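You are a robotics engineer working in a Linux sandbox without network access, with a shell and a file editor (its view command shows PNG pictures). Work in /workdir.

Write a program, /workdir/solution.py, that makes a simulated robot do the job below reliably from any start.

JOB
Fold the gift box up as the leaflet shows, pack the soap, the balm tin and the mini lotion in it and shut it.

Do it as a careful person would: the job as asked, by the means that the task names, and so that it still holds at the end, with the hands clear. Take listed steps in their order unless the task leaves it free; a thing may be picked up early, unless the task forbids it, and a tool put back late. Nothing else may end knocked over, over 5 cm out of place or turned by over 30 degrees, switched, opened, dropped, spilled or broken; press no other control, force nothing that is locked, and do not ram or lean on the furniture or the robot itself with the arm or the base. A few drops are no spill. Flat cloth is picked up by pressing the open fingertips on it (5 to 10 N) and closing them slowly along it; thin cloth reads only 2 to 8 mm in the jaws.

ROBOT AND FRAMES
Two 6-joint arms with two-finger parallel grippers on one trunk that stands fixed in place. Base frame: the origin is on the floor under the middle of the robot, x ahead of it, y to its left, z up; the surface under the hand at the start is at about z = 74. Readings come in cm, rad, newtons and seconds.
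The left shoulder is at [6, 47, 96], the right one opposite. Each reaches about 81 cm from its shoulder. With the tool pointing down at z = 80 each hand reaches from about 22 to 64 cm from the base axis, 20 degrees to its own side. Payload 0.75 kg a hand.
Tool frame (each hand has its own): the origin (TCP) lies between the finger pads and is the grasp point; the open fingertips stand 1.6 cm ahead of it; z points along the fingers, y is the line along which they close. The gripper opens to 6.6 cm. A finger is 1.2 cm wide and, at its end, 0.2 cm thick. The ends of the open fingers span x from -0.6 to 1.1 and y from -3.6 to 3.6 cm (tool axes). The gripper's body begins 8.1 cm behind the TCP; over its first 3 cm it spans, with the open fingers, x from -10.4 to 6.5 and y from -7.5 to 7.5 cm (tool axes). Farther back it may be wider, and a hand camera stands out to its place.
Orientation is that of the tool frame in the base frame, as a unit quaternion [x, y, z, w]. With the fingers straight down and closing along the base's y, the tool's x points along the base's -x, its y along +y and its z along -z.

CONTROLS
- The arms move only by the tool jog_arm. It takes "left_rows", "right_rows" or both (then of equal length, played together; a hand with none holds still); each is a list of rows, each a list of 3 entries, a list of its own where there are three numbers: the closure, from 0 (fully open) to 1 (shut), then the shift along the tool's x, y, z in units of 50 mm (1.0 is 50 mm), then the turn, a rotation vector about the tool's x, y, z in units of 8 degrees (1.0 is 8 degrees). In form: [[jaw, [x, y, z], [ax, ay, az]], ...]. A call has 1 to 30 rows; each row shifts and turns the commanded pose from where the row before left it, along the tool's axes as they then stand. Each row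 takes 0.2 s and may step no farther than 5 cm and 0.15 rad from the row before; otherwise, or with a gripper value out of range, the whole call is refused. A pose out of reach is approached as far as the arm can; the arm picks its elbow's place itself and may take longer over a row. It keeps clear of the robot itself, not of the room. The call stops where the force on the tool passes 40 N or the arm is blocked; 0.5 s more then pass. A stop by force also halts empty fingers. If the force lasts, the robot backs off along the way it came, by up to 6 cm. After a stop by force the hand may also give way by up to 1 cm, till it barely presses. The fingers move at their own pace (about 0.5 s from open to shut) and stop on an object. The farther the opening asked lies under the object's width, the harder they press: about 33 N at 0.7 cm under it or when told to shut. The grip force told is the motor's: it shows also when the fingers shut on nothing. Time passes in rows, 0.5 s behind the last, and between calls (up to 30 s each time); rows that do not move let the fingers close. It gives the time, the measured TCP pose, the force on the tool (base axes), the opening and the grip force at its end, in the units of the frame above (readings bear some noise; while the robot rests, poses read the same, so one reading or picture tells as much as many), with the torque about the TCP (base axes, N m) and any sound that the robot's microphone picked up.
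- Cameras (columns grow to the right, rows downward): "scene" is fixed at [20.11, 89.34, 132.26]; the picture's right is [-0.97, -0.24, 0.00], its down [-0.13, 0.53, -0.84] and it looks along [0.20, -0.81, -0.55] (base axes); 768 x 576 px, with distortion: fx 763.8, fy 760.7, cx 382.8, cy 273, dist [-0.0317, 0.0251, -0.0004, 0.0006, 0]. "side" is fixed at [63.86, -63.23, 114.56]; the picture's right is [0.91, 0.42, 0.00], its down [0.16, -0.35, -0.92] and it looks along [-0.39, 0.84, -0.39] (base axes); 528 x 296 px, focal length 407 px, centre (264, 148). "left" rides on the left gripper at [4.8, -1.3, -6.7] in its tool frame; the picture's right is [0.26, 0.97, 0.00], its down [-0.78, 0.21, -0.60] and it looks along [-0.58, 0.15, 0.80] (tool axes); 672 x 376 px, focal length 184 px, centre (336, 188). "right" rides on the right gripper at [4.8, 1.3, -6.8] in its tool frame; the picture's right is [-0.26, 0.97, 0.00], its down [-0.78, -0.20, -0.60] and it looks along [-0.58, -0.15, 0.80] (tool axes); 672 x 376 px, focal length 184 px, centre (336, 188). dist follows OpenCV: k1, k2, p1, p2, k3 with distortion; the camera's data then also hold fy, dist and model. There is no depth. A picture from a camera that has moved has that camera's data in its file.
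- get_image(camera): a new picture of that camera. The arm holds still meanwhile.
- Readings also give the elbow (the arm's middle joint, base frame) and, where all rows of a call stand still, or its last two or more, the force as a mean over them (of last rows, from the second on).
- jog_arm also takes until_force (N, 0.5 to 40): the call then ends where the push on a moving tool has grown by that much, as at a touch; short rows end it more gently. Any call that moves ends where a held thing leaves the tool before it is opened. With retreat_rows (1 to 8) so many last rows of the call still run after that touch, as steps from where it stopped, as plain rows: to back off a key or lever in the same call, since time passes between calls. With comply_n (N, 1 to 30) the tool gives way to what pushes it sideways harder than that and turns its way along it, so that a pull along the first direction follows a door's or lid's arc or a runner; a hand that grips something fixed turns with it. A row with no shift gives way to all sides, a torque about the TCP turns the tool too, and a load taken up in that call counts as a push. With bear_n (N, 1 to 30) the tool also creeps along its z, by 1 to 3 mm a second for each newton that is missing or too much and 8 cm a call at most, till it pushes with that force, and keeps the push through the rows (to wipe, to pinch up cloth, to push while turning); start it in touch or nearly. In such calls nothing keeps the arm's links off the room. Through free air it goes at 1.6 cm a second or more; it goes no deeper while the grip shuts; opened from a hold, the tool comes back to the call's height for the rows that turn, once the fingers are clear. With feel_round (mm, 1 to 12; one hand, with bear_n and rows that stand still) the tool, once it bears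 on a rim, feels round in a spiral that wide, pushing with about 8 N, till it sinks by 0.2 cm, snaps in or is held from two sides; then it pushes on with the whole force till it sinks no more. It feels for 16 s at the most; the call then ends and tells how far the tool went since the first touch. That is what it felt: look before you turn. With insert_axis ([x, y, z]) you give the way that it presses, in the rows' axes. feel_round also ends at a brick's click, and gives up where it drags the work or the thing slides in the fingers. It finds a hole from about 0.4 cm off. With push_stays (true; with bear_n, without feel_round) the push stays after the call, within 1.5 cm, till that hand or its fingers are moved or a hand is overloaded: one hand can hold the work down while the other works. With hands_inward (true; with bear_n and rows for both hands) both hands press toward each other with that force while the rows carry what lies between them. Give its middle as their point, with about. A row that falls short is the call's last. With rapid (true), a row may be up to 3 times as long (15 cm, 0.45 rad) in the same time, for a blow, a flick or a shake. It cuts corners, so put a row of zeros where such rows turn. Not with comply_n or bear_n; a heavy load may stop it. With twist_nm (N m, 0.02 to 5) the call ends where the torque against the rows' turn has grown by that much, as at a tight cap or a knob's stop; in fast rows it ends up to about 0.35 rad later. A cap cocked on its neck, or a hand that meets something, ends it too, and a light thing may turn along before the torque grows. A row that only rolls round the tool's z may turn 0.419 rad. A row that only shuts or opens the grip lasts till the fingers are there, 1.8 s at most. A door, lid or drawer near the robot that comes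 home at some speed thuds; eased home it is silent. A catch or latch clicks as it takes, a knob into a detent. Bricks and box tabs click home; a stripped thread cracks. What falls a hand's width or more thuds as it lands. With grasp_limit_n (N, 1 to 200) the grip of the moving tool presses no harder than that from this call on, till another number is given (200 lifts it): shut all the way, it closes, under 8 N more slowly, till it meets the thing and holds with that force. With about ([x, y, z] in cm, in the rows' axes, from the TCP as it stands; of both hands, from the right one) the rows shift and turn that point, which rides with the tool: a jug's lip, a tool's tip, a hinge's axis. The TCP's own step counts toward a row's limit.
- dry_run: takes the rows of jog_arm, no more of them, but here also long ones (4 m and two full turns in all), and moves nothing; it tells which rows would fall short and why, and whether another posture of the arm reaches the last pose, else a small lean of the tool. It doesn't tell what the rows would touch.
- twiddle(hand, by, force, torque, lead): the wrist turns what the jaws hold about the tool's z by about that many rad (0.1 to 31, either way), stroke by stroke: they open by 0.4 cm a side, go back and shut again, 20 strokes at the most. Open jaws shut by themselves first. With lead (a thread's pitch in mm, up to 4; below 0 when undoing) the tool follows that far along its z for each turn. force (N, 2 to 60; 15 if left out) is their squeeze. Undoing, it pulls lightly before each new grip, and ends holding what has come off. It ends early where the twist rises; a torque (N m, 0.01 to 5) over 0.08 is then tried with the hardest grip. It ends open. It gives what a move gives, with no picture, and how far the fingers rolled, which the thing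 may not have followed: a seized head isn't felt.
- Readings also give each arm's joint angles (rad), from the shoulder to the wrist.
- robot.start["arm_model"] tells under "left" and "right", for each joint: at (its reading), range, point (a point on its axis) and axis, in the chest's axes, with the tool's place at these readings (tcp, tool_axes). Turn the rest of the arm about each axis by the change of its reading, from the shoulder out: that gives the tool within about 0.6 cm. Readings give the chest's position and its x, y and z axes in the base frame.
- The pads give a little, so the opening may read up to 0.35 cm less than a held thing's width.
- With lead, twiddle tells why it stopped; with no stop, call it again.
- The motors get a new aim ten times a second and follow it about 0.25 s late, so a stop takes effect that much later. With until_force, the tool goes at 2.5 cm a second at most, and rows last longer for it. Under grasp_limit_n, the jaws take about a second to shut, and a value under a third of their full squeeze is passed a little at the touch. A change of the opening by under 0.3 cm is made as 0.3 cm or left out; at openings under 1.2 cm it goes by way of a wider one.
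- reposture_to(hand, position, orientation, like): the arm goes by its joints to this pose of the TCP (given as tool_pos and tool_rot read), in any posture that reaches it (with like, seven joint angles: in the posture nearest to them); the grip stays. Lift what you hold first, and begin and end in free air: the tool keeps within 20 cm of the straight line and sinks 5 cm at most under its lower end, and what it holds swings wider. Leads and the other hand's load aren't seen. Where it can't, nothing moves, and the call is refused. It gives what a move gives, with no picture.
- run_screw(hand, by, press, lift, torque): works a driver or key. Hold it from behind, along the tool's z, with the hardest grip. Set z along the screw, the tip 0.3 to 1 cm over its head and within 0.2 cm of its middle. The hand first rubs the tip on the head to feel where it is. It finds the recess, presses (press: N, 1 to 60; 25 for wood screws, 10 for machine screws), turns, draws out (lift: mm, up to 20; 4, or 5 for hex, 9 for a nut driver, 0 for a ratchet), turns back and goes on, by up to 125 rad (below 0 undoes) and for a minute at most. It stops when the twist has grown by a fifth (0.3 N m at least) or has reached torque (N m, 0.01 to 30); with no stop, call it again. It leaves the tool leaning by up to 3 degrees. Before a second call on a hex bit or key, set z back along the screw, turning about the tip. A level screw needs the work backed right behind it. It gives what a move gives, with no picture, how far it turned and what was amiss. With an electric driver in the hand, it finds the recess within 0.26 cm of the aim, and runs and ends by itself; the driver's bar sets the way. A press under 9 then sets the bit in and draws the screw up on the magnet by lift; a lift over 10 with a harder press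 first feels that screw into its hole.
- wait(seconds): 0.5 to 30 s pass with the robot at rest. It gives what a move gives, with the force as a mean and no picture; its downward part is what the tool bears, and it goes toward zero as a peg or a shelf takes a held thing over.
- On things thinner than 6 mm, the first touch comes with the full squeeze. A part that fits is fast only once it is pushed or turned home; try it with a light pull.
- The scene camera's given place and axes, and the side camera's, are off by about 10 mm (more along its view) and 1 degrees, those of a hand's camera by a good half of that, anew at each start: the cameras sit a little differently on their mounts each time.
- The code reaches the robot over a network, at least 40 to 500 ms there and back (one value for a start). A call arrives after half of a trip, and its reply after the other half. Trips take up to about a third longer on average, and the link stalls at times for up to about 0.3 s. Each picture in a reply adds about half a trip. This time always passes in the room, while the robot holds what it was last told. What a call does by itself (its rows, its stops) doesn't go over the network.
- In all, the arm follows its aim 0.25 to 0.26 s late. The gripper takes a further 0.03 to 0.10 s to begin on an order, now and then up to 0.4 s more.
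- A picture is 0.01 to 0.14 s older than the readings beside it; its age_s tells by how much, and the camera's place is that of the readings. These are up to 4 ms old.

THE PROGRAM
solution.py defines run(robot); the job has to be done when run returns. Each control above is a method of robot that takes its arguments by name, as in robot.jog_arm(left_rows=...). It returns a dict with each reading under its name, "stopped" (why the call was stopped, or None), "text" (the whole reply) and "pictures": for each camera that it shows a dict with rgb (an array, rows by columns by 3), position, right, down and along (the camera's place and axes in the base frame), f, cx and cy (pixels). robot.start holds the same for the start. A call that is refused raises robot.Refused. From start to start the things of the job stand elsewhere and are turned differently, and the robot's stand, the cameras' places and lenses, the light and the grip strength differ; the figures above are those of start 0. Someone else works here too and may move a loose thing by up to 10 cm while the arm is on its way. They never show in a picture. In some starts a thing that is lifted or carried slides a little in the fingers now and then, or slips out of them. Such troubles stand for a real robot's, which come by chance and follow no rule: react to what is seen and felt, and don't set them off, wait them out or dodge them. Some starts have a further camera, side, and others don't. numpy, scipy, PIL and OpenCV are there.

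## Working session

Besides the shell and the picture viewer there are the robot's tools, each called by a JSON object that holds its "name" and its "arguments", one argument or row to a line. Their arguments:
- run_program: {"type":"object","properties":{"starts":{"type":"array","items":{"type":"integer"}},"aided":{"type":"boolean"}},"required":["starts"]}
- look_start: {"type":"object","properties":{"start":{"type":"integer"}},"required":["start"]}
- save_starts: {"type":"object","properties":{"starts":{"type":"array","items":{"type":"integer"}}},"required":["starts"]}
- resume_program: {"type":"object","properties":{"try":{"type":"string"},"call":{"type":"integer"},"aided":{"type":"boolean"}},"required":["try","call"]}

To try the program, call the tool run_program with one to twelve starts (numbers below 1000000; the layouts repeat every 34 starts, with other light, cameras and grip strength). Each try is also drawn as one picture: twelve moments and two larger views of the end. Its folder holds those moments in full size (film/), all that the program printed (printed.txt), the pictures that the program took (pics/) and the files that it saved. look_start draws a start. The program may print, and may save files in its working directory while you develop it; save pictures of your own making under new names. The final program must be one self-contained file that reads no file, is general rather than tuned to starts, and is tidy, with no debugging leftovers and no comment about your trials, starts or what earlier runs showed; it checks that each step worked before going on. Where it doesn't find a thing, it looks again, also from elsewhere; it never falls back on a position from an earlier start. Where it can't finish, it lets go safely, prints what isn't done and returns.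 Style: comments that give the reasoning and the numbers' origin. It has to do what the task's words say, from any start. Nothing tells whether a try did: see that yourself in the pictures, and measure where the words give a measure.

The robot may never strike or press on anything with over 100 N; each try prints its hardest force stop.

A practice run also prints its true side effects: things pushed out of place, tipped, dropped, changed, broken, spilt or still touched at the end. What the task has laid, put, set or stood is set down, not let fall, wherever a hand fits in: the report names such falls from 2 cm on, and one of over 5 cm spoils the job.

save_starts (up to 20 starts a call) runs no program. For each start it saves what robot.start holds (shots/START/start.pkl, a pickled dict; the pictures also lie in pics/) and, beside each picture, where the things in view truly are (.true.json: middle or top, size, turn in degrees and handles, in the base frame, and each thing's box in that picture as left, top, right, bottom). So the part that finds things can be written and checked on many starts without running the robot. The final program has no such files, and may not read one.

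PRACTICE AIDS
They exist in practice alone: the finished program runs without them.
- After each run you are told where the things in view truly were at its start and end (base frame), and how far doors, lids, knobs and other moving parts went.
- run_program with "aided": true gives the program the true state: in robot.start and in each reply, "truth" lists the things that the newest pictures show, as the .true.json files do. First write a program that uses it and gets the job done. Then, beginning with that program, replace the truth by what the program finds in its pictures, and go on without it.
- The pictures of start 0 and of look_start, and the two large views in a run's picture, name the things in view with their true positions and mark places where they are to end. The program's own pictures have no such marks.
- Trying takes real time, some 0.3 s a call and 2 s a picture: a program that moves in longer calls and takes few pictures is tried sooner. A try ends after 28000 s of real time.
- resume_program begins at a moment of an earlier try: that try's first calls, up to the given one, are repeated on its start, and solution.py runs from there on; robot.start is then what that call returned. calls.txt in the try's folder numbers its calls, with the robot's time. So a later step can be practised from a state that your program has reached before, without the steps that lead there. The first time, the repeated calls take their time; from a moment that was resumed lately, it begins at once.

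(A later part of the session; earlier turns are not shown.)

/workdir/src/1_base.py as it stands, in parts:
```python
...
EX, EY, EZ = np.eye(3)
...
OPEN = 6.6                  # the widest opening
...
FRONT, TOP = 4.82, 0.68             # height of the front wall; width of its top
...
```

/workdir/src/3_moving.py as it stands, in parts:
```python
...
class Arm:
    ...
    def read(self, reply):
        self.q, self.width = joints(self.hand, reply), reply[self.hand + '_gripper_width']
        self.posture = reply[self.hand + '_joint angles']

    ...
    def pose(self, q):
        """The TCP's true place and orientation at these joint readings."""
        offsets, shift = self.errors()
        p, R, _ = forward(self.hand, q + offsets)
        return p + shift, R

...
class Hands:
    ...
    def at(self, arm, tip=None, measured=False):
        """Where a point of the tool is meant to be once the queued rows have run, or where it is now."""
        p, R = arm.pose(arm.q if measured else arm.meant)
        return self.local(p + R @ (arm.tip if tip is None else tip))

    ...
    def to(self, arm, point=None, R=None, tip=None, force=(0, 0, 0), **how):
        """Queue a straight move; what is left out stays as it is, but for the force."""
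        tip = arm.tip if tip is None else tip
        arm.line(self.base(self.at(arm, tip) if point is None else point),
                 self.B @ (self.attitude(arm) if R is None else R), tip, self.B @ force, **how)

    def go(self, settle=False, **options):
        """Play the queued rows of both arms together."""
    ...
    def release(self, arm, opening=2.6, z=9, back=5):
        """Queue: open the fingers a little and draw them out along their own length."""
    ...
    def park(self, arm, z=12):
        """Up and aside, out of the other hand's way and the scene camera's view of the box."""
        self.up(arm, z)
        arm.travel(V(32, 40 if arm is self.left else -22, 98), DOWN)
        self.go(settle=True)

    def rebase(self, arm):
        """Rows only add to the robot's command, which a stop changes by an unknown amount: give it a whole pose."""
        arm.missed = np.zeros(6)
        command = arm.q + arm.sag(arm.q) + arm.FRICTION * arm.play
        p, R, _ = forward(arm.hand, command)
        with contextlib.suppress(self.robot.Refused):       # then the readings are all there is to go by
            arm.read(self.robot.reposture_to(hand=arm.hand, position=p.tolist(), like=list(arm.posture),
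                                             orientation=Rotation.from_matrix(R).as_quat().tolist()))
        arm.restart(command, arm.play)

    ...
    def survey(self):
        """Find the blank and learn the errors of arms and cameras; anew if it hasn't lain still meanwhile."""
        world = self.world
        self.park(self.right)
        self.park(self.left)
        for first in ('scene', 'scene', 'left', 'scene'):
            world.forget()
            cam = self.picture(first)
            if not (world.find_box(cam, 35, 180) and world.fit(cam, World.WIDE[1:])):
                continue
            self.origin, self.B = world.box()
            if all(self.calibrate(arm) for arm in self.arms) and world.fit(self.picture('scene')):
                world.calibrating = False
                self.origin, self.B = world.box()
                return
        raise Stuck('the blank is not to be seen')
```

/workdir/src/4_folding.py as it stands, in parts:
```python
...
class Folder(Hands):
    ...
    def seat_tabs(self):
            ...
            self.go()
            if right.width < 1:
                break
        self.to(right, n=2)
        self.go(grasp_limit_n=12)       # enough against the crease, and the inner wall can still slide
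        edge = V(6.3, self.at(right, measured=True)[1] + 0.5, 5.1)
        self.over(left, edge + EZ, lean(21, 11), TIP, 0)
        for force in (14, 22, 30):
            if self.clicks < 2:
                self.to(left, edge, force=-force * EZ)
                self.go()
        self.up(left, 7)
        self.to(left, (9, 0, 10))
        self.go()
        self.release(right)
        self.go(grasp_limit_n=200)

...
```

```bash
cd /workdir; W=250 dev/ls $(dev/L)
```

```text
== #212 t=469 roll_front
#214 let_go<_rf l 0.3,12.8,25.8 e 0.1,0.0,0.0 F -0,2,1 | -0.0,-0.1,0.6 fw=51? iw=62 wt=51?  
#215 let_go<_rf l 0.3,12.8,25.8 e 0.1,0.0,0.0 F -0,1,-0 | -0.0,-0.1,0.6 fw=51? iw=62 wt=51?  
REBASE left [0. 0. 0. 0. 0. 0.] [ 0.   -8.95 -6.5   0.   -3.    0.  ] 0.8999999999999773 
#217 let_go<_rf r -12.9,-31.8,24.6 e -0.0,-0.1,-0.0 F 1,0,1 w4.30 | -0.0,-0.1,0.6 fw=51? iw=62 wt=51?  
#218 let_go<_rf r -12.9,-31.8,24.6 e -0.0,-0.1,-0.0 F 1,1,-0 w4.30 | -0.0,-0.1,0.6 fw=51? iw=62 wt=51?  
REBASE right [0. 0. 0. 0. 0. 0.] [  0.   -12.35  -6.5   -0.    -3.     0.  ] 0.8999999999999773 
-- #219 t=478 try: the front wall does not lock
   missed left [ 4.  9. -2. -3.  6.  1.]
   missed left [ 7. 16. -7. -6. 11.  8.]
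#222 hold<roll_strip l -0.7,4.5,0.1 e -0.2,0.2,-0.1 F -7,11,30 w0.00 | 0.1,-0.1,0.6 fw=51 iw=62 wt=51  
   missed right [-0.  6. -7. -7.  9.  6.]
   missed right [ -3.   5. -12.  -4.  10.   6.]
#225 roll_strip<act2 r -2.3,-5.3,1.9 e 0.2,-0.4,-0.0 F -5,-3,2 w2.74 | 0.2,-0.2,0.6 iw=94 wt=70  
#226 seat_tabs<act2 l -0.6,4.3,0.0 e -0.1,-0.0,-0.2 F -4,4,17 w0.00 r -2.2,-6.8,2.2 e 0.3,-0.3,-0.2 F 4,7,-5 w0.83 g23 | 0.3,-0.4,0.6 iw=111 wt=69  
#227 seat_tabs<act2 r -2.2,-6.8,2.2 e 0.3,-0.3,-0.2 F 4,4,-6 w0.86 g12 | 0.3,-0.4,0.6 iw=111 wt=69  
   missed left [ 1.  3.  7. -6.  2.  3.]
   missed left [-3. -1. 14. -5. -4. -1.]
#230 seat_tabs<act2 l 6.3,-6.1,5.0 e -0.0,0.2,-0.1 F 1,2,18 w0.00 | 0.2,-0.2,-0.4 T2 heard: click, click 
#231 seat_tabs<act2 l 8.7,-0.2,9.8 e -0.3,-0.2,-0.2 F 5,-4,-1 w0.00 | 0.2,-0.2,-0.4 T2  
#232 seat_tabs<act2 r -5.2,-6.4,9.4 e 0.2,0.2,0.4 F 1,2,-3 w2.58 | 0.2,-0.2,-0.4  
   missed left [ 2.  4. -9. -6.  7. -0.]
#235 LOOK SLSLSL at 38.8,11.5,10.7  | 0.0,-0.1,0.3 wt=80
FINISHED t=513 0.0,-0.1,0.3 wt=80
```

```bash
cd /workdir; python3 - <<'E'
p='src/4_folding.py'; s=open(p).read()
s=s.replace("""            if self.clicks < 2:
                self.to(left, edge, force=-force * EZ)""","""            if self.clicks < 2 and self.at(left, measured=True)[2] > FRONT - 1:     # not if it has slid off
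                self.to(left, edge, force=-force * EZ)""")
s=s.replace("""        self.release(right)
        self.go(grasp_limit_n=200)""","""        self.release(right, 2.6 if self.clicks else OPEN)       # a wall that springs open would cling to the fingers
        self.go(grasp_limit_n=200)""")
open(p,'w').write(s)
p='src/3_moving.py'; s=open(p).read()
s=s.replace("""        world = self.world
        self.park(self.right)
        self.park(self.left)
""","""        world = self.world
        for arm in (self.right, self.left):
            self.rebase(arm)
            self.park(arm)
""")
s=s.replace("Rows only add to the robot's command, which a stop changes by an unknown amount: give it a whole pose.","Rows only add to the robot's command, which is unknown at first and after a stop: give it a whole pose.")
open(p,'w').write(s)
E
dev/mk
```

```text
(no output)
```

{"name": "run_program", "arguments": {
  "starts": [200,204,207,210,211,212,213,214,215,216],
  "aided": true
}}

```text
start 200: the program ran to its end; ended at 862 s after 427 calls; force stops 0; side effects: none; picture: runs/088_start200/film.png
truly, at the start (base frame, cm): gift box middle [44.6, 9.9, 74.1], turned 2.0 degrees; soap middle [50.3, -11.8, 75.9], turned 10.0 degrees; gift box inside top [44.5, 10.0, 74.3], turned 2.0 degrees; balm tin middle [51.9, -20.5, 75.8], turned -6.0 degrees; mini lotion middle [51.4, -29.3, 75.9], turned 89.0 degrees; parts board middle [50.9, -20.5, 74.4], turned 4.0 degrees; gift box left side middle [33.5, 9.5, 74.1], turned to 0.0 degrees (shut 90.0, open 0.0); gift box left front ear middle [33.8, 0.0, 74.1], turned to -0.0 degrees (shut 90.0, open 0.0); gift box left back ear middle [33.2, 18.8, 74.1], turned to 0.0 degrees (shut 90.0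, open 0.0); gift box inner wall middle [45.0, -4.9, 74.1], turned to 0.0 degrees (shut 90.0, open 0.0); gift box wall top middle [44.9, -2.2, 74.1], turned to -0.0 degrees (shut 90.0, open 0.0); gift box front wall middle [44.8, 0.5, 74.1], turned to -0.0 degrees (shut 90.0, open 0.0); gift box back wall middle [44.3, 19.2, 74.1], turned to -0.0 degrees (shut 90.0, open 0.0); gift box left lid wing middle [34.0, 28.0, 74.1], turned to 0.0 degrees (shut 90.0, open 0.0); gift box lid middle [44.0, 28.0, 74.1], turned to 0.0 degrees (shut 90.0, open 0.0); gift box right side middle [55.6, 10.2, 74.1], turned to 0.0 degrees (shut 90.0, open 0.0)
truly, at the end (base frame, cm): gift box middle [39.3, 17.5, 74.1], turned 14.0 degrees; soap middle [36.4, 15.0, 75.4], turned 12.0 degrees; gift box inside top [39.3, 17.6, 74.3], turned 14.0 degrees; balm tin middle [44.2, 17.3, 75.3], turned 97.0 degrees; mini lotion middle [38.9, 21.2, 75.4], turned -75.0 degrees; gift box back wall middle [37.6, 24.3, 76.6], turned to 87.4 degrees (shut 90.0, open 0.0); gift box left back ear middle [31.9, 22.4, 76.6], turned to 89.5 degrees (shut 90.0, open 0.0); gift box right back ear middle [43.5, 25.3, 76.6], turned to 89.5 degrees (shut 90.0, open 0.0); gift box lid middle [39.1, 18.1, 79.0], turned to 92.5 degrees (shut 90.0, open 0.0); parts board middle [50.9, -20.5, 74.4], turned 4.0 degrees; gift box left lid wing middle [31.2, 15.8, 77.2], turned to 87.7 degrees (shut 90.0, open 0.0); gift box right lid wing middle [47.2, 19.9, 77.2], turned to 87.7 degrees (shut 90.0, open 0.0); gift box left side middle [30.9, 15.3, 76.6], turned to 89.2 degrees (shut 90.0, open 0.0); gift box right side middle [47.7, 19.6, 76.6], turned to 89.2 degrees (shut 90.0, open 0.0); gift box wall top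 middle [40.9, 11.1, 79.0], turned to 79.6 degrees (shut 90.0, open 0.0); gift box lid flap middle [40.7, 11.9, 77.0], turned to 87.1 degrees (shut 90.0, open 0.0)
truly, parts that move: gift box left side turns from 90 (shut) to 0 (open) degrees: 0 at the start, 0 to 143 on the way, 89.2 at the end; gift box left front ear turns from 90 (shut) to 0 (open) degrees: -0 at the start, -19.4 to 150.2 on the way, 89.6 at the end; gift box left back ear turns from 90 (shut) to 0 (open) degrees: 0 at the start, -19.3 to 150.5 on the way, 89.5 at the end; gift box inner wall turns from 90 (shut) to 0 (open) degrees: 0 at the start, 0 to 107.6 on the way, 99.4 at the end; gift box wall top turns from 90 (shut) to 0 (open) degrees: -0 at the start, -0.2 to 97.7 on the way, 79.6 at the end; gift box front wall turns from 90 (shut) to 0 (open) degrees: -0 at the start, -1.7 to 90.6 on the way, 89.5 at the end; gift box back wall turns from 90 (shut) to 0 (open) degrees: -0 at the start, -1.3 to 90.5 on the way, 87.4 at the end; gift box left lid wing turns from 90 (shut) to 0 (open) degrees: 0 at the start, -0.1 to 145.8 on the way, 87.7 at the end
finished

start 204: the program ran to its end; ended at 923 s after 428 calls; force stops 1, the hardest at 40 N; side effects: none; picture: runs/088_start204/film.png
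truly, at the start (base frame, cm): gift box middle [37.6, 21.3, 74.1], turned 46.0 degrees; soap middle [49.8, -13.6, 75.9], turned -100.0 degrees; gift box inside top [37.5, 21.4, 74.3], turned 46.0 degrees; balm tin middle [41.1, -12.2, 75.8], turned -116.0 degrees; mini lotion middle [32.9, -8.8, 75.9], turned -21.0 degrees; gift box right side middle [45.2, 29.3, 74.1], turned to 0.0 degrees (shut 90.0, open 0.0); gift box back wall middle [30.9, 27.7, 74.1], turned to -0.0 degrees (shut 90.0, open 0.0); gift box right back ear middle [38.5, 35.7, 74.1], turned to 0.0 degrees (shut 90.0, open 0.0); gift box front wall middle [44.4, 14.8, 74.1], turned to -0.0 degrees (shut 90.0, open 0.0); parts board middle [41.4, -11.2, 74.4], turned -106.0 degrees; gift box right front ear middle [52.1, 22.7, 74.1], turned to -0.0 degrees (shut 90.0, open 0.0); gift box wall top middle [46.3, 12.9, 74.1], turned to -0.0 degrees (shut 90.0, open 0.0); gift box left side middle [30.0, 13.3, 74.1], turned to 0.0 degrees (shut 90.0, open 0.0); gift box lid middle [24.5, 33.8, 74.1], turned to -0.0 degrees (shut 90.0, open 0.0); gift box right lid wing middle [31.2, 41.2, 74.1], turned to 0.0 degrees (shut 90.0, open 0.0); gift box left back ear middle [23.3, 19.7, 74.1], turned to 0.0 degrees (shut 90.0, open 0.0)
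truly, at the end (base frame, cm): gift box middle [39.7, 16.8, 74.1], turned 13.0 degrees; soap middle [37.0, 14.2, 75.4], turned 8.0 degrees; gift box inside top [39.7, 17.0, 74.3], turned 13.0 degrees; balm tin middle [44.2, 16.4, 75.3], turned -31.0 degrees; mini lotion middle [39.5, 20.4, 75.4], turned 103.0 degrees; gift box back wall middle [38.1, 23.6, 76.6], turned to 87.4 degrees (shut 90.0, open 0.0); parts board middle [41.4, -11.2, 74.4], turned -106.0 degrees; gift box left back ear middle [32.3, 21.8, 76.6], turned to 89.5 degrees (shut 90.0, open 0.0); gift box right back ear middle [44.0, 24.6, 76.6], turned to 89.5 degrees (shut 90.0, open 0.0); gift box lid middle [39.5, 17.5, 78.9], turned to 92.9 degrees (shut 90.0, open 0.0); gift box left lid wing middle [31.5, 15.3, 77.1], turned to 87.7 degrees (shut 90.0, open 0.0); gift box left side middle [31.2, 14.8, 76.6], turned to 89.2 degrees (shut 90.0, open 0.0); gift box right lid wing middle [47.6, 19.1, 77.1], turned to 88.3 degrees (shut 90.0, open 0.0); gift box right side middle [48.1, 18.8, 76.6], turned to 89.2 degrees (shut 90.0, open 0.0); gift box wall top middle [41.2, 10.4, 79.0], turned to 79.9 degrees (shut 90.0, open 0.0); gift box lid flap middle [41.0, 11.2, 76.9], turned to 86.8 degrees (shut 90.0, open 0.0)
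truly, parts that move: gift box right side turns from 90 (shut) to 0 (open) degrees: 0 at the start, 0 to 142.6 on the way, 89.2 at the end; gift box back wall turns from 90 (shut) to 0 (open) degrees: -0 at the start, -1.4 to 90.5 on the way, 87.4 at the end; gift box right back ear turns from 90 (shut) to 0 (open) degrees: 0 at the start, -18.2 to 150.2 on the way, 89.5 at the end; gift box front wall turns from 90 (shut) to 0 (open) degrees: -0 at the start, -2 to 90.6 on the way, 89.5 at the end; gift box right front ear turns from 90 (shut) to 0 (open) degrees: -0 at the start, -18.2 to 149.8 on the way, 89.6 at the end; gift box wall top turns from 90 (shut) to 0 (open) degrees: -0 at the start, -0.3 to 97.4 on the way, 79.9 at the end; gift box left side turns from 90 (shut) to 0 (open) degrees: 0 at the start, 0 to 142.3 on the way, 89.2 at the end; gift box lid turns from 90 (shut) to 0 (open) degrees: -0 at the start, -0.2 to 92.9 on the way, 92.9 at the end
finished

start 207: the program ran to its end; ended at 833 s after 396 calls; force stops 0; side effects: none; picture: runs/088_start207/film.png
truly, at the start (base frame, cm): gift box middle [48.3, 24.7, 74.1], turned -3.0 degrees; soap middle [43.9, -4.1, 75.9], turned 8.0 degrees; gift box inside top [48.3, 24.9, 74.3], turned -3.0 degrees; balm tin middle [45.3, -12.8, 75.8], turned -8.0 degrees; mini lotion middle [44.6, -21.7, 75.9], turned 87.0 degrees; gift box left front ear middle [36.8, 15.7, 74.1], turned to -0.0 degrees (shut 90.0, open 0.0); gift box left side middle [37.2, 25.2, 74.1], turned to 0.0 degrees (shut 90.0, open 0.0); gift box front wall middle [47.8, 15.4, 74.1], turned to -0.0 degrees (shut 90.0, open 0.0); gift box wall top middle [47.7, 12.6, 74.1], turned to -0.0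 degrees (shut 90.0, open 0.0); gift box inner wall middle [47.6, 10.0, 74.1], turned to 0.0 degrees (shut 90.0, open 0.0); parts board middle [44.3, -12.9, 74.4], turned 2.0 degrees; gift box left back ear middle [37.7, 34.5, 74.1], turned to 0.0 degrees (shut 90.0, open 0.0); gift box back wall middle [48.7, 34.0, 74.1], turned to -0.0 degrees (shut 90.0, open 0.0); gift box right front ear middle [58.9, 14.7, 74.1], turned to -0.0 degrees (shut 90.0, open 0.0); gift box right side middle [59.3, 24.2, 74.1], turned to 0.0 degrees (shut 90.0, open 0.0); gift box left lid wing middle [39.2, 43.6, 74.1], turned to 0.0 degrees (shut 90.0, open 0.0)
truly, at the end (base frame, cm): gift box middle [39.3, 17.4, 74.1], turned 14.0 degrees; soap middle [36.2, 14.9, 75.4], turned 12.0 degrees; gift box inside top [39.3, 17.5, 74.3], turned 14.0 degrees; balm tin middle [44.0, 17.2, 75.3], turned 85.0 degrees; mini lotion middle [38.7, 21.1, 75.4], turned 104.0 degrees; gift box back wall middle [37.7, 24.1, 76.6], turned to 88.5 degrees (shut 90.0, open 0.0); parts board middle [44.3, -12.9, 74.4], turned 2.0 degrees; gift box left back ear middle [32.0, 22.3, 76.6], turned to 91.0 degrees (shut 90.0, open 0.0); gift box right back ear middle [43.6, 25.1, 76.6], turned to 90.9 degrees (shut 90.0, open 0.0); gift box lid middle [39.2, 18.0, 78.7], turned to 93.6 degrees (shut 90.0, open 0.0); gift box left lid wing middle [31.2, 15.8, 76.9], turned to 87.8 degrees (shut 90.0, open 0.0); gift box left side middle [30.9, 15.3, 76.6], turned to 89.5 degrees (shut 90.0, open 0.0); gift box right lid wing middle [47.3, 19.7, 76.9], turned to 87.8 degrees (shut 90.0, open 0.0); gift box right side middle [47.7, 19.4, 76.6], turned to 89.5 degrees (shut 90.0, open 0.0); gift box wall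 top middle [40.9, 10.9, 79.0], turned to 80.2 degrees (shut 90.0, open 0.0); gift box lid flap middle [40.7, 11.7, 76.5], turned to 86.3 degrees (shut 90.0, open 0.0)
truly, parts that move: gift box left front ear turns from 90 (shut) to 0 (open) degrees: -0 at the start, -12.3 to 150.4 on the way, 89.6 at the end; gift box left side turns from 90 (shut) to 0 (open) degrees: 0 at the start, 0 to 140.4 on the way, 89.5 at the end; gift box front wall turns from 90 (shut) to 0 (open) degrees: -0 at the start, -1.6 to 90.5 on the way, 89.5 at the end; gift box wall top turns from 90 (shut) to 0 (open) degrees: -0 at the start, -0.3 to 97.5 on the way, 80.2 at the end; gift box inner wall turns from 90 (shut) to 0 (open) degrees: 0 at the start, 0 to 108.5 on the way, 98.8 at the end; gift box left back ear turns from 90 (shut) to 0 (open) degrees: 0 at the start, -12.3 to 150.6 on the way, 91 at the end; gift box back wall turns from 90 (shut) to 0 (open) degrees: -0 at the start, -1.4 to 90.5 on the way, 88.5 at the end; gift box right front ear turns from 90 (shut) to 0 (open) degrees: -0 at the start, -18.2 to 150.3 on the way, 89.6 at the end
finished

start 210: the program ran to its end; ended at 980 s after 441 calls; force stops 3, the hardest at 40 N; side effects: none; picture: runs/088_start210/film.png
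truly, at the start (base frame, cm): gift box middle [43.8, 16.8, 74.1], turned -14.0 degrees; soap middle [40.5, -23.5, 75.9], turned 122.0 degrees; gift box inside top [43.9, 17.0, 74.3], turned -14.0 degrees; balm tin middle [48.0, -18.8, 75.8], turned 106.0 degrees; mini lotion middle [56.4, -16.0, 75.9], turned -159.0 degrees; parts board middle [48.4, -19.7, 74.4], turned 116.0 degrees; gift box left side middle [33.1, 19.6, 74.1], turned to -0.0 degrees (shut 90.0, open 0.0); gift box left front ear middle [30.8, 10.4, 74.1], turned to -0.0 degrees (shut 90.0, open 0.0); gift box front wall middle [41.5, 7.8, 74.1], turned to -0.0 degrees (shut 90.0, open 0.0); gift box left back ear middle [35.4, 28.5, 74.1], turned to 0.0 degrees (shut 90.0, open 0.0); gift box wall top middle [40.8, 5.1, 74.1], turned to -0.0 degrees (shut 90.0, open 0.0); gift box inner wall middle [40.1, 2.5, 74.1], turned to 0.0 degrees (shut 90.0, open 0.0); gift box back wall middle [46.1, 25.8, 74.1], turned to -0.0 degrees (shut 90.0, open 0.0); gift box left lid wing middle [38.7, 37.1, 74.1], turned to 0.0 degrees (shut 90.0, open 0.0); gift box right side middle [54.5, 14.0, 74.1], turned to 0.0 degrees (shut 90.0, open 0.0); gift box right front ear middle [52.2, 4.9, 74.1], turned to -0.0 degrees (shut 90.0, open 0.0)
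truly, at the end (base frame, cm): gift box middle [42.6, 16.3, 74.1], turned 8.0 degrees; soap middle [39.8, 14.0, 75.4], turned -175.0 degrees; gift box inside top [42.6, 16.5, 74.3], turned 8.0 degrees; balm tin middle [47.2, 15.4, 75.3], turned -160.0 degrees; mini lotion middle [42.7, 19.0, 75.4], turned -81.0 degrees; gift box lid flap middle [41.6, 22.9, 92.3], turned to -8.0 degrees (shut 90.0, open 0.0); gift box lid middle [41.4, 24.6, 84.1], turned to 52.6 degrees (shut 90.0, open 0.0); gift box left lid wing middle [33.4, 21.6, 84.0], turned to 84.0 degrees (shut 90.0, open 0.0); gift box right lid wing middle [50.0, 24.1, 84.0], turned to 84.0 degrees (shut 90.0, open 0.0); gift box back wall middle [41.4, 24.7, 76.0], turned to 51.2 degrees (shut 90.0, open 0.0); gift box left back ear middle [35.7, 22.2, 76.6], turned to 86.2 degrees (shut 90.0, open 0.0); gift box right back ear middle [47.6, 23.9, 76.6], turned to 86.8 degrees (shut 90.0, open 0.0); gift box left side middle [34.0, 15.1, 76.6], turned to 88.8 degrees (shut 90.0, open 0.0); gift box right side middle [51.2, 17.6, 76.6], turned to 88.8 degrees (shut 90.0, open 0.0); gift box wall top middle [43.6, 9.8, 79.0], turned to 80.4 degrees (shut 90.0, open 0.0); parts board middle [48.4, -19.7, 74.4], turned 116.0 degrees
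truly, parts that move: gift box left side turns from 90 (shut) to 0 (open) degrees: -0 at the start, -0 to 143.4 on the way, 88.8 at the end; gift box left front ear turns from 90 (shut) to 0 (open) degrees: -0 at the start, -20.5 to 150.4 on the way, 89.6 at the end; gift box front wall turns from 90 (shut) to 0 (open) degrees: -0 at the start, -2.9 to 90.6 on the way, 89.5 at the end; gift box left back ear turns from 90 (shut) to 0 (open) degrees: 0 at the start, -20.5 to 148.8 on the way, 86.2 at the end; gift box wall top turns from 90 (shut) to 0 (open) degrees: -0 at the start, -0.3 to 97.1 on the way, 80.4 at the end; gift box inner wall turns from 90 (shut) to 0 (open) degrees: 0 at the start, 0 to 110.8 on the way, 98.6 at the end; gift box back wall turns from 90 (shut) to 0 (open) degrees: -0 at the start, -1.2 to 90.5 on the way, 51.2 at the end; gift box left lid wing turns from 90 (shut) to 0 (open) degrees: 0 at the start, 0 to 147.6 on the way, 84 at the end
stopped at shut the lid is not shut

start 211: the program ran to its end; ended at 834 s after 419 calls; force stops 0; side effects: none; picture: runs/088_start211/film.png
truly, at the start (base frame, cm): gift box middle [40.9, 7.1, 74.1], turned 19.0 degrees; soap middle [41.8, -29.4, 75.9], turned 149.0 degrees; gift box inside top [40.9, 7.3, 74.3], turned 19.0 degrees; balm tin middle [46.3, -21.8, 75.8], turned 133.0 degrees; mini lotion middle [52.5, -15.4, 75.9], turned -132.0 degrees; gift box left side middle [30.5, 3.5, 74.1], turned to 0.0 degrees (shut 90.0, open 0.0); parts board middle [47.1, -22.4, 74.4], turned 143.0 degrees; gift box left back ear middle [27.5, 12.3, 74.1], turned to 0.0 degrees (shut 90.0, open 0.0); gift box back wall middle [37.9, 15.9, 74.1], turned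 to -0.0 degrees (shut 90.0, open 0.0); gift box left front ear middle [33.6, -5.5, 74.1], turned to -0.0 degrees (shut 90.0, open 0.0); gift box front wall middle [44.0, -1.7, 74.1], turned to -0.0 degrees (shut 90.0, open 0.0); gift box wall top middle [44.9, -4.3, 74.1], turned to -0.0 degrees (shut 90.0, open 0.0); gift box inner wall middle [45.8, -6.8, 74.1], turned to 0.0 degrees (shut 90.0, open 0.0); gift box right side middle [51.4, 10.8, 74.1], turned to 0.0 degrees (shut 90.0, open 0.0); gift box left lid wing middle [25.5, 21.3, 74.1], turned to 0.0 degrees (shut 90.0, open 0.0); gift box lid middle [35.0, 24.3, 74.1], turned to -0.0 degrees (shut 90.0, open 0.0)
truly, at the end (base frame, cm): gift box middle [39.3, 17.6, 74.1], turned 14.0 degrees; soap middle [36.6, 15.2, 75.4], turned -166.0 degrees; gift box inside top [39.3, 17.7, 74.3], turned 14.0 degrees; balm tin middle [44.0, 17.5, 75.3], turned -121.0 degrees; mini lotion middle [38.9, 21.6, 75.4], turned -75.0 degrees; gift box back wall middle [37.6, 24.4, 76.6], turned to 87.4 degrees (shut 90.0, open 0.0); gift box left back ear middle [31.9, 22.5, 76.6], turned to 89.4 degrees (shut 90.0, open 0.0); parts board middle [47.1, -22.4, 74.4], turned 143.0 degrees; gift box right back ear middle [43.4, 25.5, 76.6], turned to 89.4 degrees (shut 90.0, open 0.0); gift box lid middle [39.1, 18.3, 78.8], turned to 93.8 degrees (shut 90.0, open 0.0); gift box left lid wing middle [31.2, 16.0, 77.0], turned to 87.8 degrees (shut 90.0, open 0.0); gift box right lid wing middle [47.2, 20.1, 77.0], turned to 87.8 degrees (shut 90.0, open 0.0); gift box left side middle [30.9, 15.4, 76.6], turned to 89.7 degrees (shut 90.0, open 0.0); gift box right side middle [47.7, 19.7, 76.6], turned to 89.7 degrees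 (shut 90.0, open 0.0); gift box wall top middle [41.0, 11.2, 79.0], turned to 80.1 degrees (shut 90.0, open 0.0); gift box lid flap middle [40.8, 12.0, 76.7], turned to 85.9 degrees (shut 90.0, open 0.0)
truly, parts that move: gift box left side turns from 90 (shut) to 0 (open) degrees: 0 at the start, 0 to 141.9 on the way, 89.7 at the end; gift box left back ear turns from 90 (shut) to 0 (open) degrees: 0 at the start, -16.2 to 149.6 on the way, 89.4 at the end; gift box back wall turns from 90 (shut) to 0 (open) degrees: -0 at the start, -1.1 to 90.5 on the way, 87.4 at the end; gift box left front ear turns from 90 (shut) to 0 (open) degrees: -0 at the start, -16.3 to 150.6 on the way, 89.6 at the end; gift box front wall turns from 90 (shut) to 0 (open) degrees: -0 at the start, -1.6 to 90.5 on the way, 89.5 at the end; gift box wall top turns from 90 (shut) to 0 (open) degrees: -0 at the start, -0.3 to 97.2 on the way, 80.1 at the end; gift box inner wall turns from 90 (shut) to 0 (open) degrees: 0 at the start, 0 to 108.7 on the way, 98.9 at the end; gift box right side turns from 90 (shut) to 0 (open) degrees: 0 at the start, 0 to 140.7 on the way, 89.7 at the end
finished

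start 212: the program ran to its end; ended at 884 s after 393 calls; force stops 0; side effects: none; picture: runs/088_start212/film.png
truly, at the start (base frame, cm): gift box middle [49.1, 22.2, 74.1], turned 26.0 degrees; soap middle [41.8, -11.8, 75.9], turned 90.0 degrees; gift box inside top [49.0, 22.4, 74.3], turned 26.0 degrees; balm tin middle [50.6, -11.8, 75.8], turned 74.0 degrees; mini lotion middle [59.2, -13.8, 75.9], turned 169.0 degrees; gift box left side middle [39.1, 17.5, 74.1], turned to 0.0 degrees (shut 90.0, open 0.0); gift box left back ear middle [35.1, 25.8, 74.1], turned to 0.0 degrees (shut 90.0, open 0.0); gift box back wall middle [45.0, 30.6, 74.1], turned to -0.0 degrees (shut 90.0, open 0.0); gift box left front ear middle [43.2, 8.9, 74.1], turned to -0.0 degrees (shut 90.0, open 0.0); gift box left lid wing middle [32.1, 34.5, 74.1], turned to 0.0 degrees (shut 90.0, open 0.0); gift box front wall middle [53.1, 13.8, 74.1], turned to -0.0 degrees (shut 90.0, open 0.0); gift box lid middle [41.3, 38.6, 74.1], turned to 0.0 degrees (shut 90.0, open 0.0); gift box wall top middle [54.3, 11.3, 74.1], turned to -0.0 degrees (shut 90.0, open 0.0); gift box inner wall middle [55.4, 8.9, 74.1], turned to 0.0 degrees (shut 90.0, open 0.0); gift box right side middle [59.1, 27.0, 74.1], turned to 0.0 degrees (shut 90.0, open 0.0); gift box right back ear middle [55.0, 35.3, 74.1], turned to 0.0 degrees (shut 90.0, open 0.0)
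truly, at the end (base frame, cm): gift box middle [40.1, 16.1, 74.1], turned 14.0 degrees; soap middle [36.9, 13.6, 75.4], turned -168.0 degrees; gift box inside top [40.0, 16.3, 74.3], turned 14.0 degrees; balm tin middle [44.2, 15.6, 75.3], turned 169.0 degrees; mini lotion middle [39.7, 20.1, 75.4], turned -75.0 degrees; gift box back wall middle [38.4, 22.9, 76.6], turned to 87.4 degrees (shut 90.0, open 0.0); gift box left back ear middle [32.7, 21.1, 76.6], turned to 89.4 degrees (shut 90.0, open 0.0); gift box right back ear middle [44.3, 24.0, 76.6], turned to 89.4 degrees (shut 90.0, open 0.0); gift box lid middle [39.9, 16.8, 78.8], turned to 93.5 degrees (shut 90.0, open 0.0); parts board middle [50.5, -12.8, 74.4], turned 84.0 degrees; gift box left lid wing middle [31.9, 14.6, 77.0], turned to 87.8 degrees (shut 90.0, open 0.0); gift box left side middle [31.7, 14.0, 76.6], turned to 89.5 degrees (shut 90.0, open 0.0); gift box right lid wing middle [48.0, 18.5, 77.0], turned to 87.8 degrees (shut 90.0, open 0.0); gift box right side middle [48.5, 18.2, 76.6], turned to 89.5 degrees (shut 90.0, open 0.0); gift box wall top middle [41.7, 9.7, 78.9], turned to 91.3 degrees (shut 90.0, open 0.0); gift box lid flap middle [41.5, 10.5, 76.8], turned to 86.1 degrees (shut 90.0, open 0.0)
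truly, parts that move: gift box left side turns from 90 (shut) to 0 (open) degrees: 0 at the start, 0 to 143.7 on the way, 89.5 at the end; gift box left back ear turns from 90 (shut) to 0 (open) degrees: 0 at the start, -21.4 to 149.2 on the way, 89.4 at the end; gift box back wall turns from 90 (shut) to 0 (open) degrees: -0 at the start, -1.3 to 90.5 on the way, 87.4 at the end; gift box left front ear turns from 90 (shut) to 0 (open) degrees: -0 at the start, -21.4 to 151 on the way, 89.6 at the end; gift box left lid wing turns from 90 (shut) to 0 (open) degrees: 0 at the start, 0 to 144.7 on the way, 87.8 at the end; gift box front wall turns from 90 (shut) to 0 (open) degrees: -0 at the start, -1.8 to 90.6 on the way, 89.4 at the end; gift box lid turns from 90 (shut) to 0 (open) degrees: 0 at the start, -0.3 to 93.7 on the way, 93.5 at the end; gift box wall top turns from 90 (shut) to 0 (open) degrees: -0 at the start, -0.3 to 97.1 on the way, 91.3 at the end
finished

start 213: the program ran to its end; ended at 841 s after 439 calls; force stops 0; side effects: none; picture: runs/088_start213/film.png
truly, at the start (base frame, cm): gift box middle [44.8, 22.3, 74.1], turned 23.0 degrees; soap middle [56.6, -17.8, 75.9], turned -138.0 degrees; gift box inside top [44.7, 22.5, 74.3], turned 23.0 degrees; balm tin middle [50.6, -11.3, 75.8], turned -154.0 degrees; mini lotion middle [46.3, -3.5, 75.9], turned -59.0 degrees; gift box back wall middle [41.2, 30.9, 74.1], turned to -0.0 degrees (shut 90.0, open 0.0); gift box right back ear middle [51.4, 35.1, 74.1], turned to 0.0 degrees (shut 90.0, open 0.0); gift box lid middle [37.8, 39.0, 74.1], turned to -0.0 degrees (shut 90.0, open 0.0); gift box right lid wing middle [47.0, 43.2, 74.1], turned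 to 0.0 degrees (shut 90.0, open 0.0); gift box right side middle [55.0, 26.6, 74.1], turned to 0.0 degrees (shut 90.0, open 0.0); gift box left back ear middle [31.0, 26.6, 74.1], turned to 0.0 degrees (shut 90.0, open 0.0); gift box left lid wing middle [28.5, 35.5, 74.1], turned to 0.0 degrees (shut 90.0, open 0.0); gift box left side middle [34.6, 18.1, 74.1], turned to 0.0 degrees (shut 90.0, open 0.0); gift box lid flap middle [34.6, 46.8, 74.1], turned to 0.0 degrees (shut 90.0, open 0.0); gift box front wall middle [48.4, 13.7, 74.1], turned to -0.0 degrees (shut 90.0, open 0.0); gift box right front ear middle [58.6, 17.8, 74.1], turned to -0.0 degrees (shut 90.0, open 0.0)
truly, at the end (base frame, cm): gift box middle [40.2, 17.2, 74.1], turned 14.0 degrees; soap middle [37.5, 14.8, 75.4], turned 11.0 degrees; gift box inside top [40.1, 17.4, 74.3], turned 14.0 degrees; balm tin middle [44.9, 17.1, 75.3], turned -59.0 degrees; mini lotion middle [40.0, 21.2, 75.4], turned 104.0 degrees; gift box back wall middle [38.5, 24.0, 76.6], turned to 89.7 degrees (shut 90.0, open 0.0); gift box left back ear middle [32.8, 22.2, 76.6], turned to 89.6 degrees (shut 90.0, open 0.0); gift box right back ear middle [44.4, 25.1, 76.6], turned to 89.6 degrees (shut 90.0, open 0.0); gift box lid middle [40.1, 17.7, 78.9], turned to 90.6 degrees (shut 90.0, open 0.0); gift box left lid wing middle [32.1, 15.5, 77.1], turned to 87.7 degrees (shut 90.0, open 0.0); parts board middle [51.4, -11.0, 74.4], turned -144.0 degrees; gift box left side middle [31.8, 15.2, 76.6], turned to 89.1 degrees (shut 90.0, open 0.0); gift box right lid wing middle [48.2, 19.4, 77.1], turned to 87.7 degrees (shut 90.0, open 0.0); gift box right side middle [48.6, 19.3, 76.6], turned to 89.1 degrees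 (shut 90.0, open 0.0); gift box wall top middle [41.8, 10.8, 79.0], turned to 79.8 degrees (shut 90.0, open 0.0); gift box lid flap middle [41.6, 11.5, 76.9], turned to 89.5 degrees (shut 90.0, open 0.0)
truly, parts that move: gift box back wall turns from 90 (shut) to 0 (open) degrees: -0 at the start, -1.4 to 90.5 on the way, 89.7 at the end; gift box right back ear turns from 90 (shut) to 0 (open) degrees: 0 at the start, -21.5 to 150.5 on the way, 89.6 at the end; gift box lid turns from 90 (shut) to 0 (open) degrees: -0 at the start, -0.2 to 90.6 on the way, 90.6 at the end; gift box right lid wing turns from 90 (shut) to 0 (open) degrees: 0 at the start, -0.3 to 143.6 on the way, 87.7 at the end; gift box right side turns from 90 (shut) to 0 (open) degrees: 0 at the start, 0 to 143.8 on the way, 89.1 at the end; gift box left back ear turns from 90 (shut) to 0 (open) degrees: 0 at the start, -21.7 to 148.6 on the way, 89.6 at the end; gift box left lid wing turns from 90 (shut) to 0 (open) degrees: 0 at the start, 0 to 142.5 on the way, 87.7 at the end; gift box left side turns from 90 (shut) to 0 (open) degrees: 0 at the start, 0 to 143.8 on the way, 89.1 at the end
finished

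start 214: the program ran to its end; ended at 835 s after 405 calls; force stops 0; side effects: none; picture: runs/088_start214/film.png
truly, at the start (base frame, cm): gift box middle [36.1, 21.6, 74.1], turned -6.0 degrees; soap middle [36.7, -15.7, 75.9], turned 135.0 degrees; gift box inside top [36.1, 21.8, 74.3], turned -6.0 degrees; balm tin middle [43.0, -9.5, 75.8], turned 119.0 degrees; mini lotion middle [50.5, -4.8, 75.9], turned -146.0 degrees; gift box inner wall middle [34.6, 6.9, 74.1], turned to 0.0 degrees (shut 90.0, open 0.0); parts board middle [43.6, -10.3, 74.4], turned 129.0 degrees; gift box wall top middle [34.9, 9.6, 74.1], turned to -0.0 degrees (shut 90.0, open 0.0); gift box left front ear middle [24.1, 13.3, 74.1], turned to -0.0 degrees (shut 90.0, open 0.0); gift box front wall middle [35.2, 12.4, 74.1], turned to -0.0 degrees (shut 90.0, open 0.0); gift box left side middle [25.0, 22.7, 74.1], turned to 0.0 degrees (shut 90.0, open 0.0); gift box right front ear middle [46.1, 11.1, 74.1], turned to -0.0 degrees (shut 90.0, open 0.0); gift box back wall middle [37.0, 30.9, 74.1], turned to -0.0 degrees (shut 90.0, open 0.0); gift box right side middle [47.1, 20.6, 74.1], turned to 0.0 degrees (shut 90.0, open 0.0); gift box left back ear middle [26.0, 31.9, 74.1], turned to 0.0 degrees (shut 90.0, open 0.0); gift box right back ear middle [47.9, 29.8, 74.1], turned to 0.0 degrees (shut 90.0, open 0.0)
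truly, at the end (base frame, cm): gift box middle [39.4, 17.6, 74.1], turned 15.0 degrees; soap middle [36.6, 15.1, 75.4], turned -166.0 degrees; gift box inside top [39.3, 17.8, 74.3], turned 15.0 degrees; balm tin middle [44.1, 17.5, 75.3], turned -152.0 degrees; mini lotion middle [38.9, 21.5, 75.4], turned -75.0 degrees; gift box back wall middle [37.5, 24.3, 76.6], turned to 88.2 degrees (shut 90.0, open 0.0); gift box left back ear middle [31.9, 22.3, 76.6], turned to 90.6 degrees (shut 90.0, open 0.0); gift box right back ear middle [43.4, 25.5, 76.6], turned to 90.6 degrees (shut 90.0, open 0.0); parts board middle [43.6, -10.3, 74.4], turned 129.0 degrees; gift box lid middle [39.2, 18.2, 78.8], turned to 93.4 degrees (shut 90.0, open 0.0); gift box left lid wing middle [31.3, 15.8, 77.0], turned to 87.8 degrees (shut 90.0, open 0.0); gift box right lid wing middle [47.2, 20.2, 77.0], turned to 87.8 degrees (shut 90.0, open 0.0); gift box left side middle [31.0, 15.3, 76.6], turned to 89.5 degrees (shut 90.0, open 0.0); gift box right side middle [47.7, 19.9, 76.6], turned to 89.5 degrees (shut 90.0, open 0.0); gift box wall top middle [41.1, 11.2, 79.0], turned to 79.9 degrees (shut 90.0, open 0.0); gift box lid flap middle [40.9, 12.0, 76.6], turned to 86.5 degrees (shut 90.0, open 0.0)
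truly, parts that move: gift box inner wall turns from 90 (shut) to 0 (open) degrees: 0 at the start, 0 to 110.3 on the way, 99.1 at the end; gift box wall top turns from 90 (shut) to 0 (open) degrees: -0 at the start, -0.2 to 97.2 on the way, 79.9 at the end; gift box left front ear turns from 90 (shut) to 0 (open) degrees: -0 at the start, -17.8 to 151.6 on the way, 89.6 at the end; gift box front wall turns from 90 (shut) to 0 (open) degrees: -0 at the start, -1.8 to 90.6 on the way, 89.5 at the end; gift box left side turns from 90 (shut) to 0 (open) degrees: 0 at the start, 0 to 142.4 on the way, 89.5 at the end; gift box right front ear turns from 90 (shut) to 0 (open) degrees: -0 at the start, -17.8 to 149.3 on the way, 89.6 at the end; gift box back wall turns from 90 (shut) to 0 (open) degrees: -0 at the start, -1.3 to 90.5 on the way, 88.2 at the end; gift box right side turns from 90 (shut) to 0 (open) degrees: 0 at the start, 0 to 142.5 on the way, 89.5 at the end
finished

start 215: the program ran to its end; ended at 852 s after 423 calls; force stops 0; side effects: none; picture: runs/088_start215/film.png
truly, at the start (base frame, cm): gift box middle [38.3, 6.4, 74.1], turned -17.0 degrees; soap middle [53.2, -14.2, 75.9], turned -57.0 degrees; gift box inside top [38.4, 6.5, 74.3], turned -17.0 degrees; balm tin middle [45.8, -19.1, 75.8], turned -73.0 degrees; mini lotion middle [37.5, -22.1, 75.9], turned 22.0 degrees; gift box left side middle [27.7, 9.6, 74.1], turned to -0.0 degrees (shut 90.0, open 0.0); gift box left front ear middle [25.0, 0.5, 74.1], turned to -0.0 degrees (shut 90.0, open 0.0); gift box front wall middle [35.6, -2.6, 74.1], turned to -0.0 degrees (shut 90.0, open 0.0); gift box wall top middle [34.9, -5.2, 74.1], turned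 to -0.0 degrees (shut 90.0, open 0.0); gift box left back ear middle [30.4, 18.4, 74.1], turned to 0.0 degrees (shut 90.0, open 0.0); parts board middle [45.3, -18.2, 74.4], turned -63.0 degrees; gift box inner wall middle [34.1, -7.8, 74.1], turned to 0.0 degrees (shut 90.0, open 0.0); gift box back wall middle [41.0, 15.3, 74.1], turned to -0.0 degrees (shut 90.0, open 0.0); gift box right side middle [48.9, 3.2, 74.1], turned to 0.0 degrees (shut 90.0, open 0.0); gift box right front ear middle [46.2, -5.9, 74.1], turned to -0.0 degrees (shut 90.0, open 0.0); gift box left lid wing middle [34.1, 26.9, 74.1], turned to 0.0 degrees (shut 90.0, open 0.0)
truly, at the end (base frame, cm): gift box middle [39.1, 17.1, 74.1], turned 14.0 degrees; soap middle [36.4, 14.6, 75.4], turned 8.0 degrees; gift box inside top [39.1, 17.3, 74.3], turned 14.0 degrees; balm tin middle [43.8, 16.9, 75.3], turned 24.0 degrees; mini lotion middle [39.0, 20.8, 75.4], turned 104.0 degrees; parts board middle [45.3, -18.2, 74.4], turned -63.0 degrees; gift box back wall middle [37.4, 23.9, 76.6], turned to 87.4 degrees (shut 90.0, open 0.0); gift box left back ear middle [31.7, 22.0, 76.6], turned to 89.6 degrees (shut 90.0, open 0.0); gift box right back ear middle [43.3, 24.9, 76.6], turned to 89.6 degrees (shut 90.0, open 0.0); gift box lid middle [39.0, 17.8, 78.9], turned to 92.9 degrees (shut 90.0, open 0.0); gift box left lid wing middle [31.0, 15.5, 77.1], turned to 87.7 degrees (shut 90.0, open 0.0); gift box right lid wing middle [47.1, 19.5, 77.1], turned to 87.7 degrees (shut 90.0, open 0.0); gift box left side middle [30.7, 15.0, 76.6], turned to 89.2 degrees (shut 90.0, open 0.0); gift box right side middle [47.6, 19.2, 76.6], turned to 89.2 degrees (shut 90.0, open 0.0); gift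 box wall top middle [40.7, 10.7, 79.0], turned to 79.9 degrees (shut 90.0, open 0.0); gift box lid flap middle [40.5, 11.5, 76.9], turned to 86.8 degrees (shut 90.0, open 0.0)
truly, parts that move: gift box left side turns from 90 (shut) to 0 (open) degrees: -0 at the start, -0 to 142.5 on the way, 89.2 at the end; gift box left front ear turns from 90 (shut) to 0 (open) degrees: -0 at the start, -18 to 150.6 on the way, 89.6 at the end; gift box front wall turns from 90 (shut) to 0 (open) degrees: -0 at the start, -3.1 to 90.6 on the way, 89.5 at the end; gift box wall top turns from 90 (shut) to 0 (open) degrees: -0 at the start, -0.3 to 97.4 on the way, 79.9 at the end; gift box left back ear turns from 90 (shut) to 0 (open) degrees: 0 at the start, -18 to 149.9 on the way, 89.6 at the end; gift box inner wall turns from 90 (shut) to 0 (open) degrees: 0 at the start, 0 to 111.2 on the way, 99.1 at the end; gift box back wall turns from 90 (shut) to 0 (open) degrees: -0 at the start, -1.3 to 90.5 on the way, 87.4 at the end; gift box right side turns from 90 (shut) to 0 (open) degrees: 0 at the start, 0 to 143.2 on the way, 89.2 at the end
finished

start 216: the program ran to its end; ended at 962 s after 388 calls; force stops 0; side effects: none; picture: runs/088_start216/film.png
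truly, at the start (base frame, cm): gift box middle [33.9, 14.7, 74.1], turned -8.0 degrees; soap middle [51.9, -15.5, 75.9], turned -61.0 degrees; gift box inside top [33.9, 14.9, 74.3], turned -8.0 degrees; balm tin middle [44.2, -19.9, 75.8], turned -77.0 degrees; mini lotion middle [35.7, -22.3, 75.9], turned 18.0 degrees; gift box right side middle [44.9, 13.2, 74.1], turned to 0.0 degrees (shut 90.0, open 0.0); gift box front wall middle [32.7, 5.4, 74.1], turned to -0.0 degrees (shut 90.0, open 0.0); gift box back wall middle [35.1, 23.9, 74.1], turned to -0.0 degrees (shut 90.0, open 0.0); gift box right back ear middle [46.1, 22.4, 74.1], turned to 0.0 degrees (shut 90.0, open 0.0); gift box right front ear middle [43.6, 3.8, 74.1], turned to -0.0 degrees (shut 90.0, open 0.0); gift box wall top middle [32.3, 2.7, 74.1], turned to -0.0 degrees (shut 90.0, open 0.0); gift box inner wall middle [32.0, 0.1, 74.1], turned to 0.0 degrees (shut 90.0, open 0.0); gift box left side middle [22.9, 16.1, 74.1], turned to 0.0 degrees (shut 90.0, open 0.0); gift box left back ear middle [24.2, 25.3, 74.1], turned to 0.0 degrees (shut 90.0, open 0.0); gift box lid middle [36.3, 32.7, 74.1], turned to -0.0 degrees (shut 90.0, open 0.0); gift box left front ear middle [21.7, 6.7, 74.1], turned to -0.0 degrees (shut 90.0, open 0.0)
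truly, at the end (base frame, cm): gift box middle [39.3, 16.8, 74.1], turned 14.0 degrees; soap middle [36.4, 14.4, 75.4], turned 11.0 degrees; gift box inside top [39.2, 17.0, 74.3], turned 14.0 degrees; balm tin middle [44.0, 16.3, 75.3], turned 19.0 degrees; mini lotion middle [38.9, 20.7, 75.4], turned 104.0 degrees; parts board middle [43.8, -18.9, 74.4], turned -67.0 degrees; gift box back wall middle [37.6, 23.6, 76.6], turned to 88.4 degrees (shut 90.0, open 0.0); gift box left back ear middle [31.9, 21.8, 76.6], turned to 89.5 degrees (shut 90.0, open 0.0); gift box right back ear middle [43.5, 24.6, 76.6], turned to 89.5 degrees (shut 90.0, open 0.0); gift box lid middle [39.1, 17.4, 78.9], turned to 92.0 degrees (shut 90.0, open 0.0); gift box left lid wing middle [31.1, 15.2, 77.1], turned to 87.7 degrees (shut 90.0, open 0.0); gift box left side middle [30.8, 14.8, 76.6], turned to 89.2 degrees (shut 90.0, open 0.0); gift box right lid wing middle [47.2, 19.1, 77.1], turned to 87.7 degrees (shut 90.0, open 0.0); gift box right side middle [47.7, 18.8, 76.6], turned to 89.2 degrees (shut 90.0, open 0.0); gift box wall top middle [40.8, 10.4, 79.0], turned to 83.2 degrees (shut 90.0, open 0.0); gift box lid flap middle [40.6, 11.2, 76.9], turned to 87.9 degrees (shut 90.0, open 0.0)
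truly, parts that move: gift box right side turns from 90 (shut) to 0 (open) degrees: 0 at the start, 0 to 139.9 on the way, 89.2 at the end; gift box front wall turns from 90 (shut) to 0 (open) degrees: -0 at the start, -2.8 to 90.6 on the way, 89.4 at the end; gift box back wall turns from 90 (shut) to 0 (open) degrees: -0 at the start, -1.4 to 90.5 on the way, 88.4 at the end; gift box right back ear turns from 90 (shut) to 0 (open) degrees: 0 at the start, -11.1 to 149.9 on the way, 89.5 at the end; gift box right front ear turns from 90 (shut) to 0 (open) degrees: -0 at the start, -11.2 to 148.1 on the way, 89.6 at the end; gift box wall top turns from 90 (shut) to 0 (open) degrees: -0 at the start, -0.3 to 97.1 on the way, 83.2 at the end; gift box inner wall turns from 90 (shut) to 0 (open) degrees: 0 at the start, 0 to 110.5 on the way, 95.9 at the end; gift box left side turns from 90 (shut) to 0 (open) degrees: 0 at the start, 0 to 142.4 on the way, 89.2 at the end
finished
```

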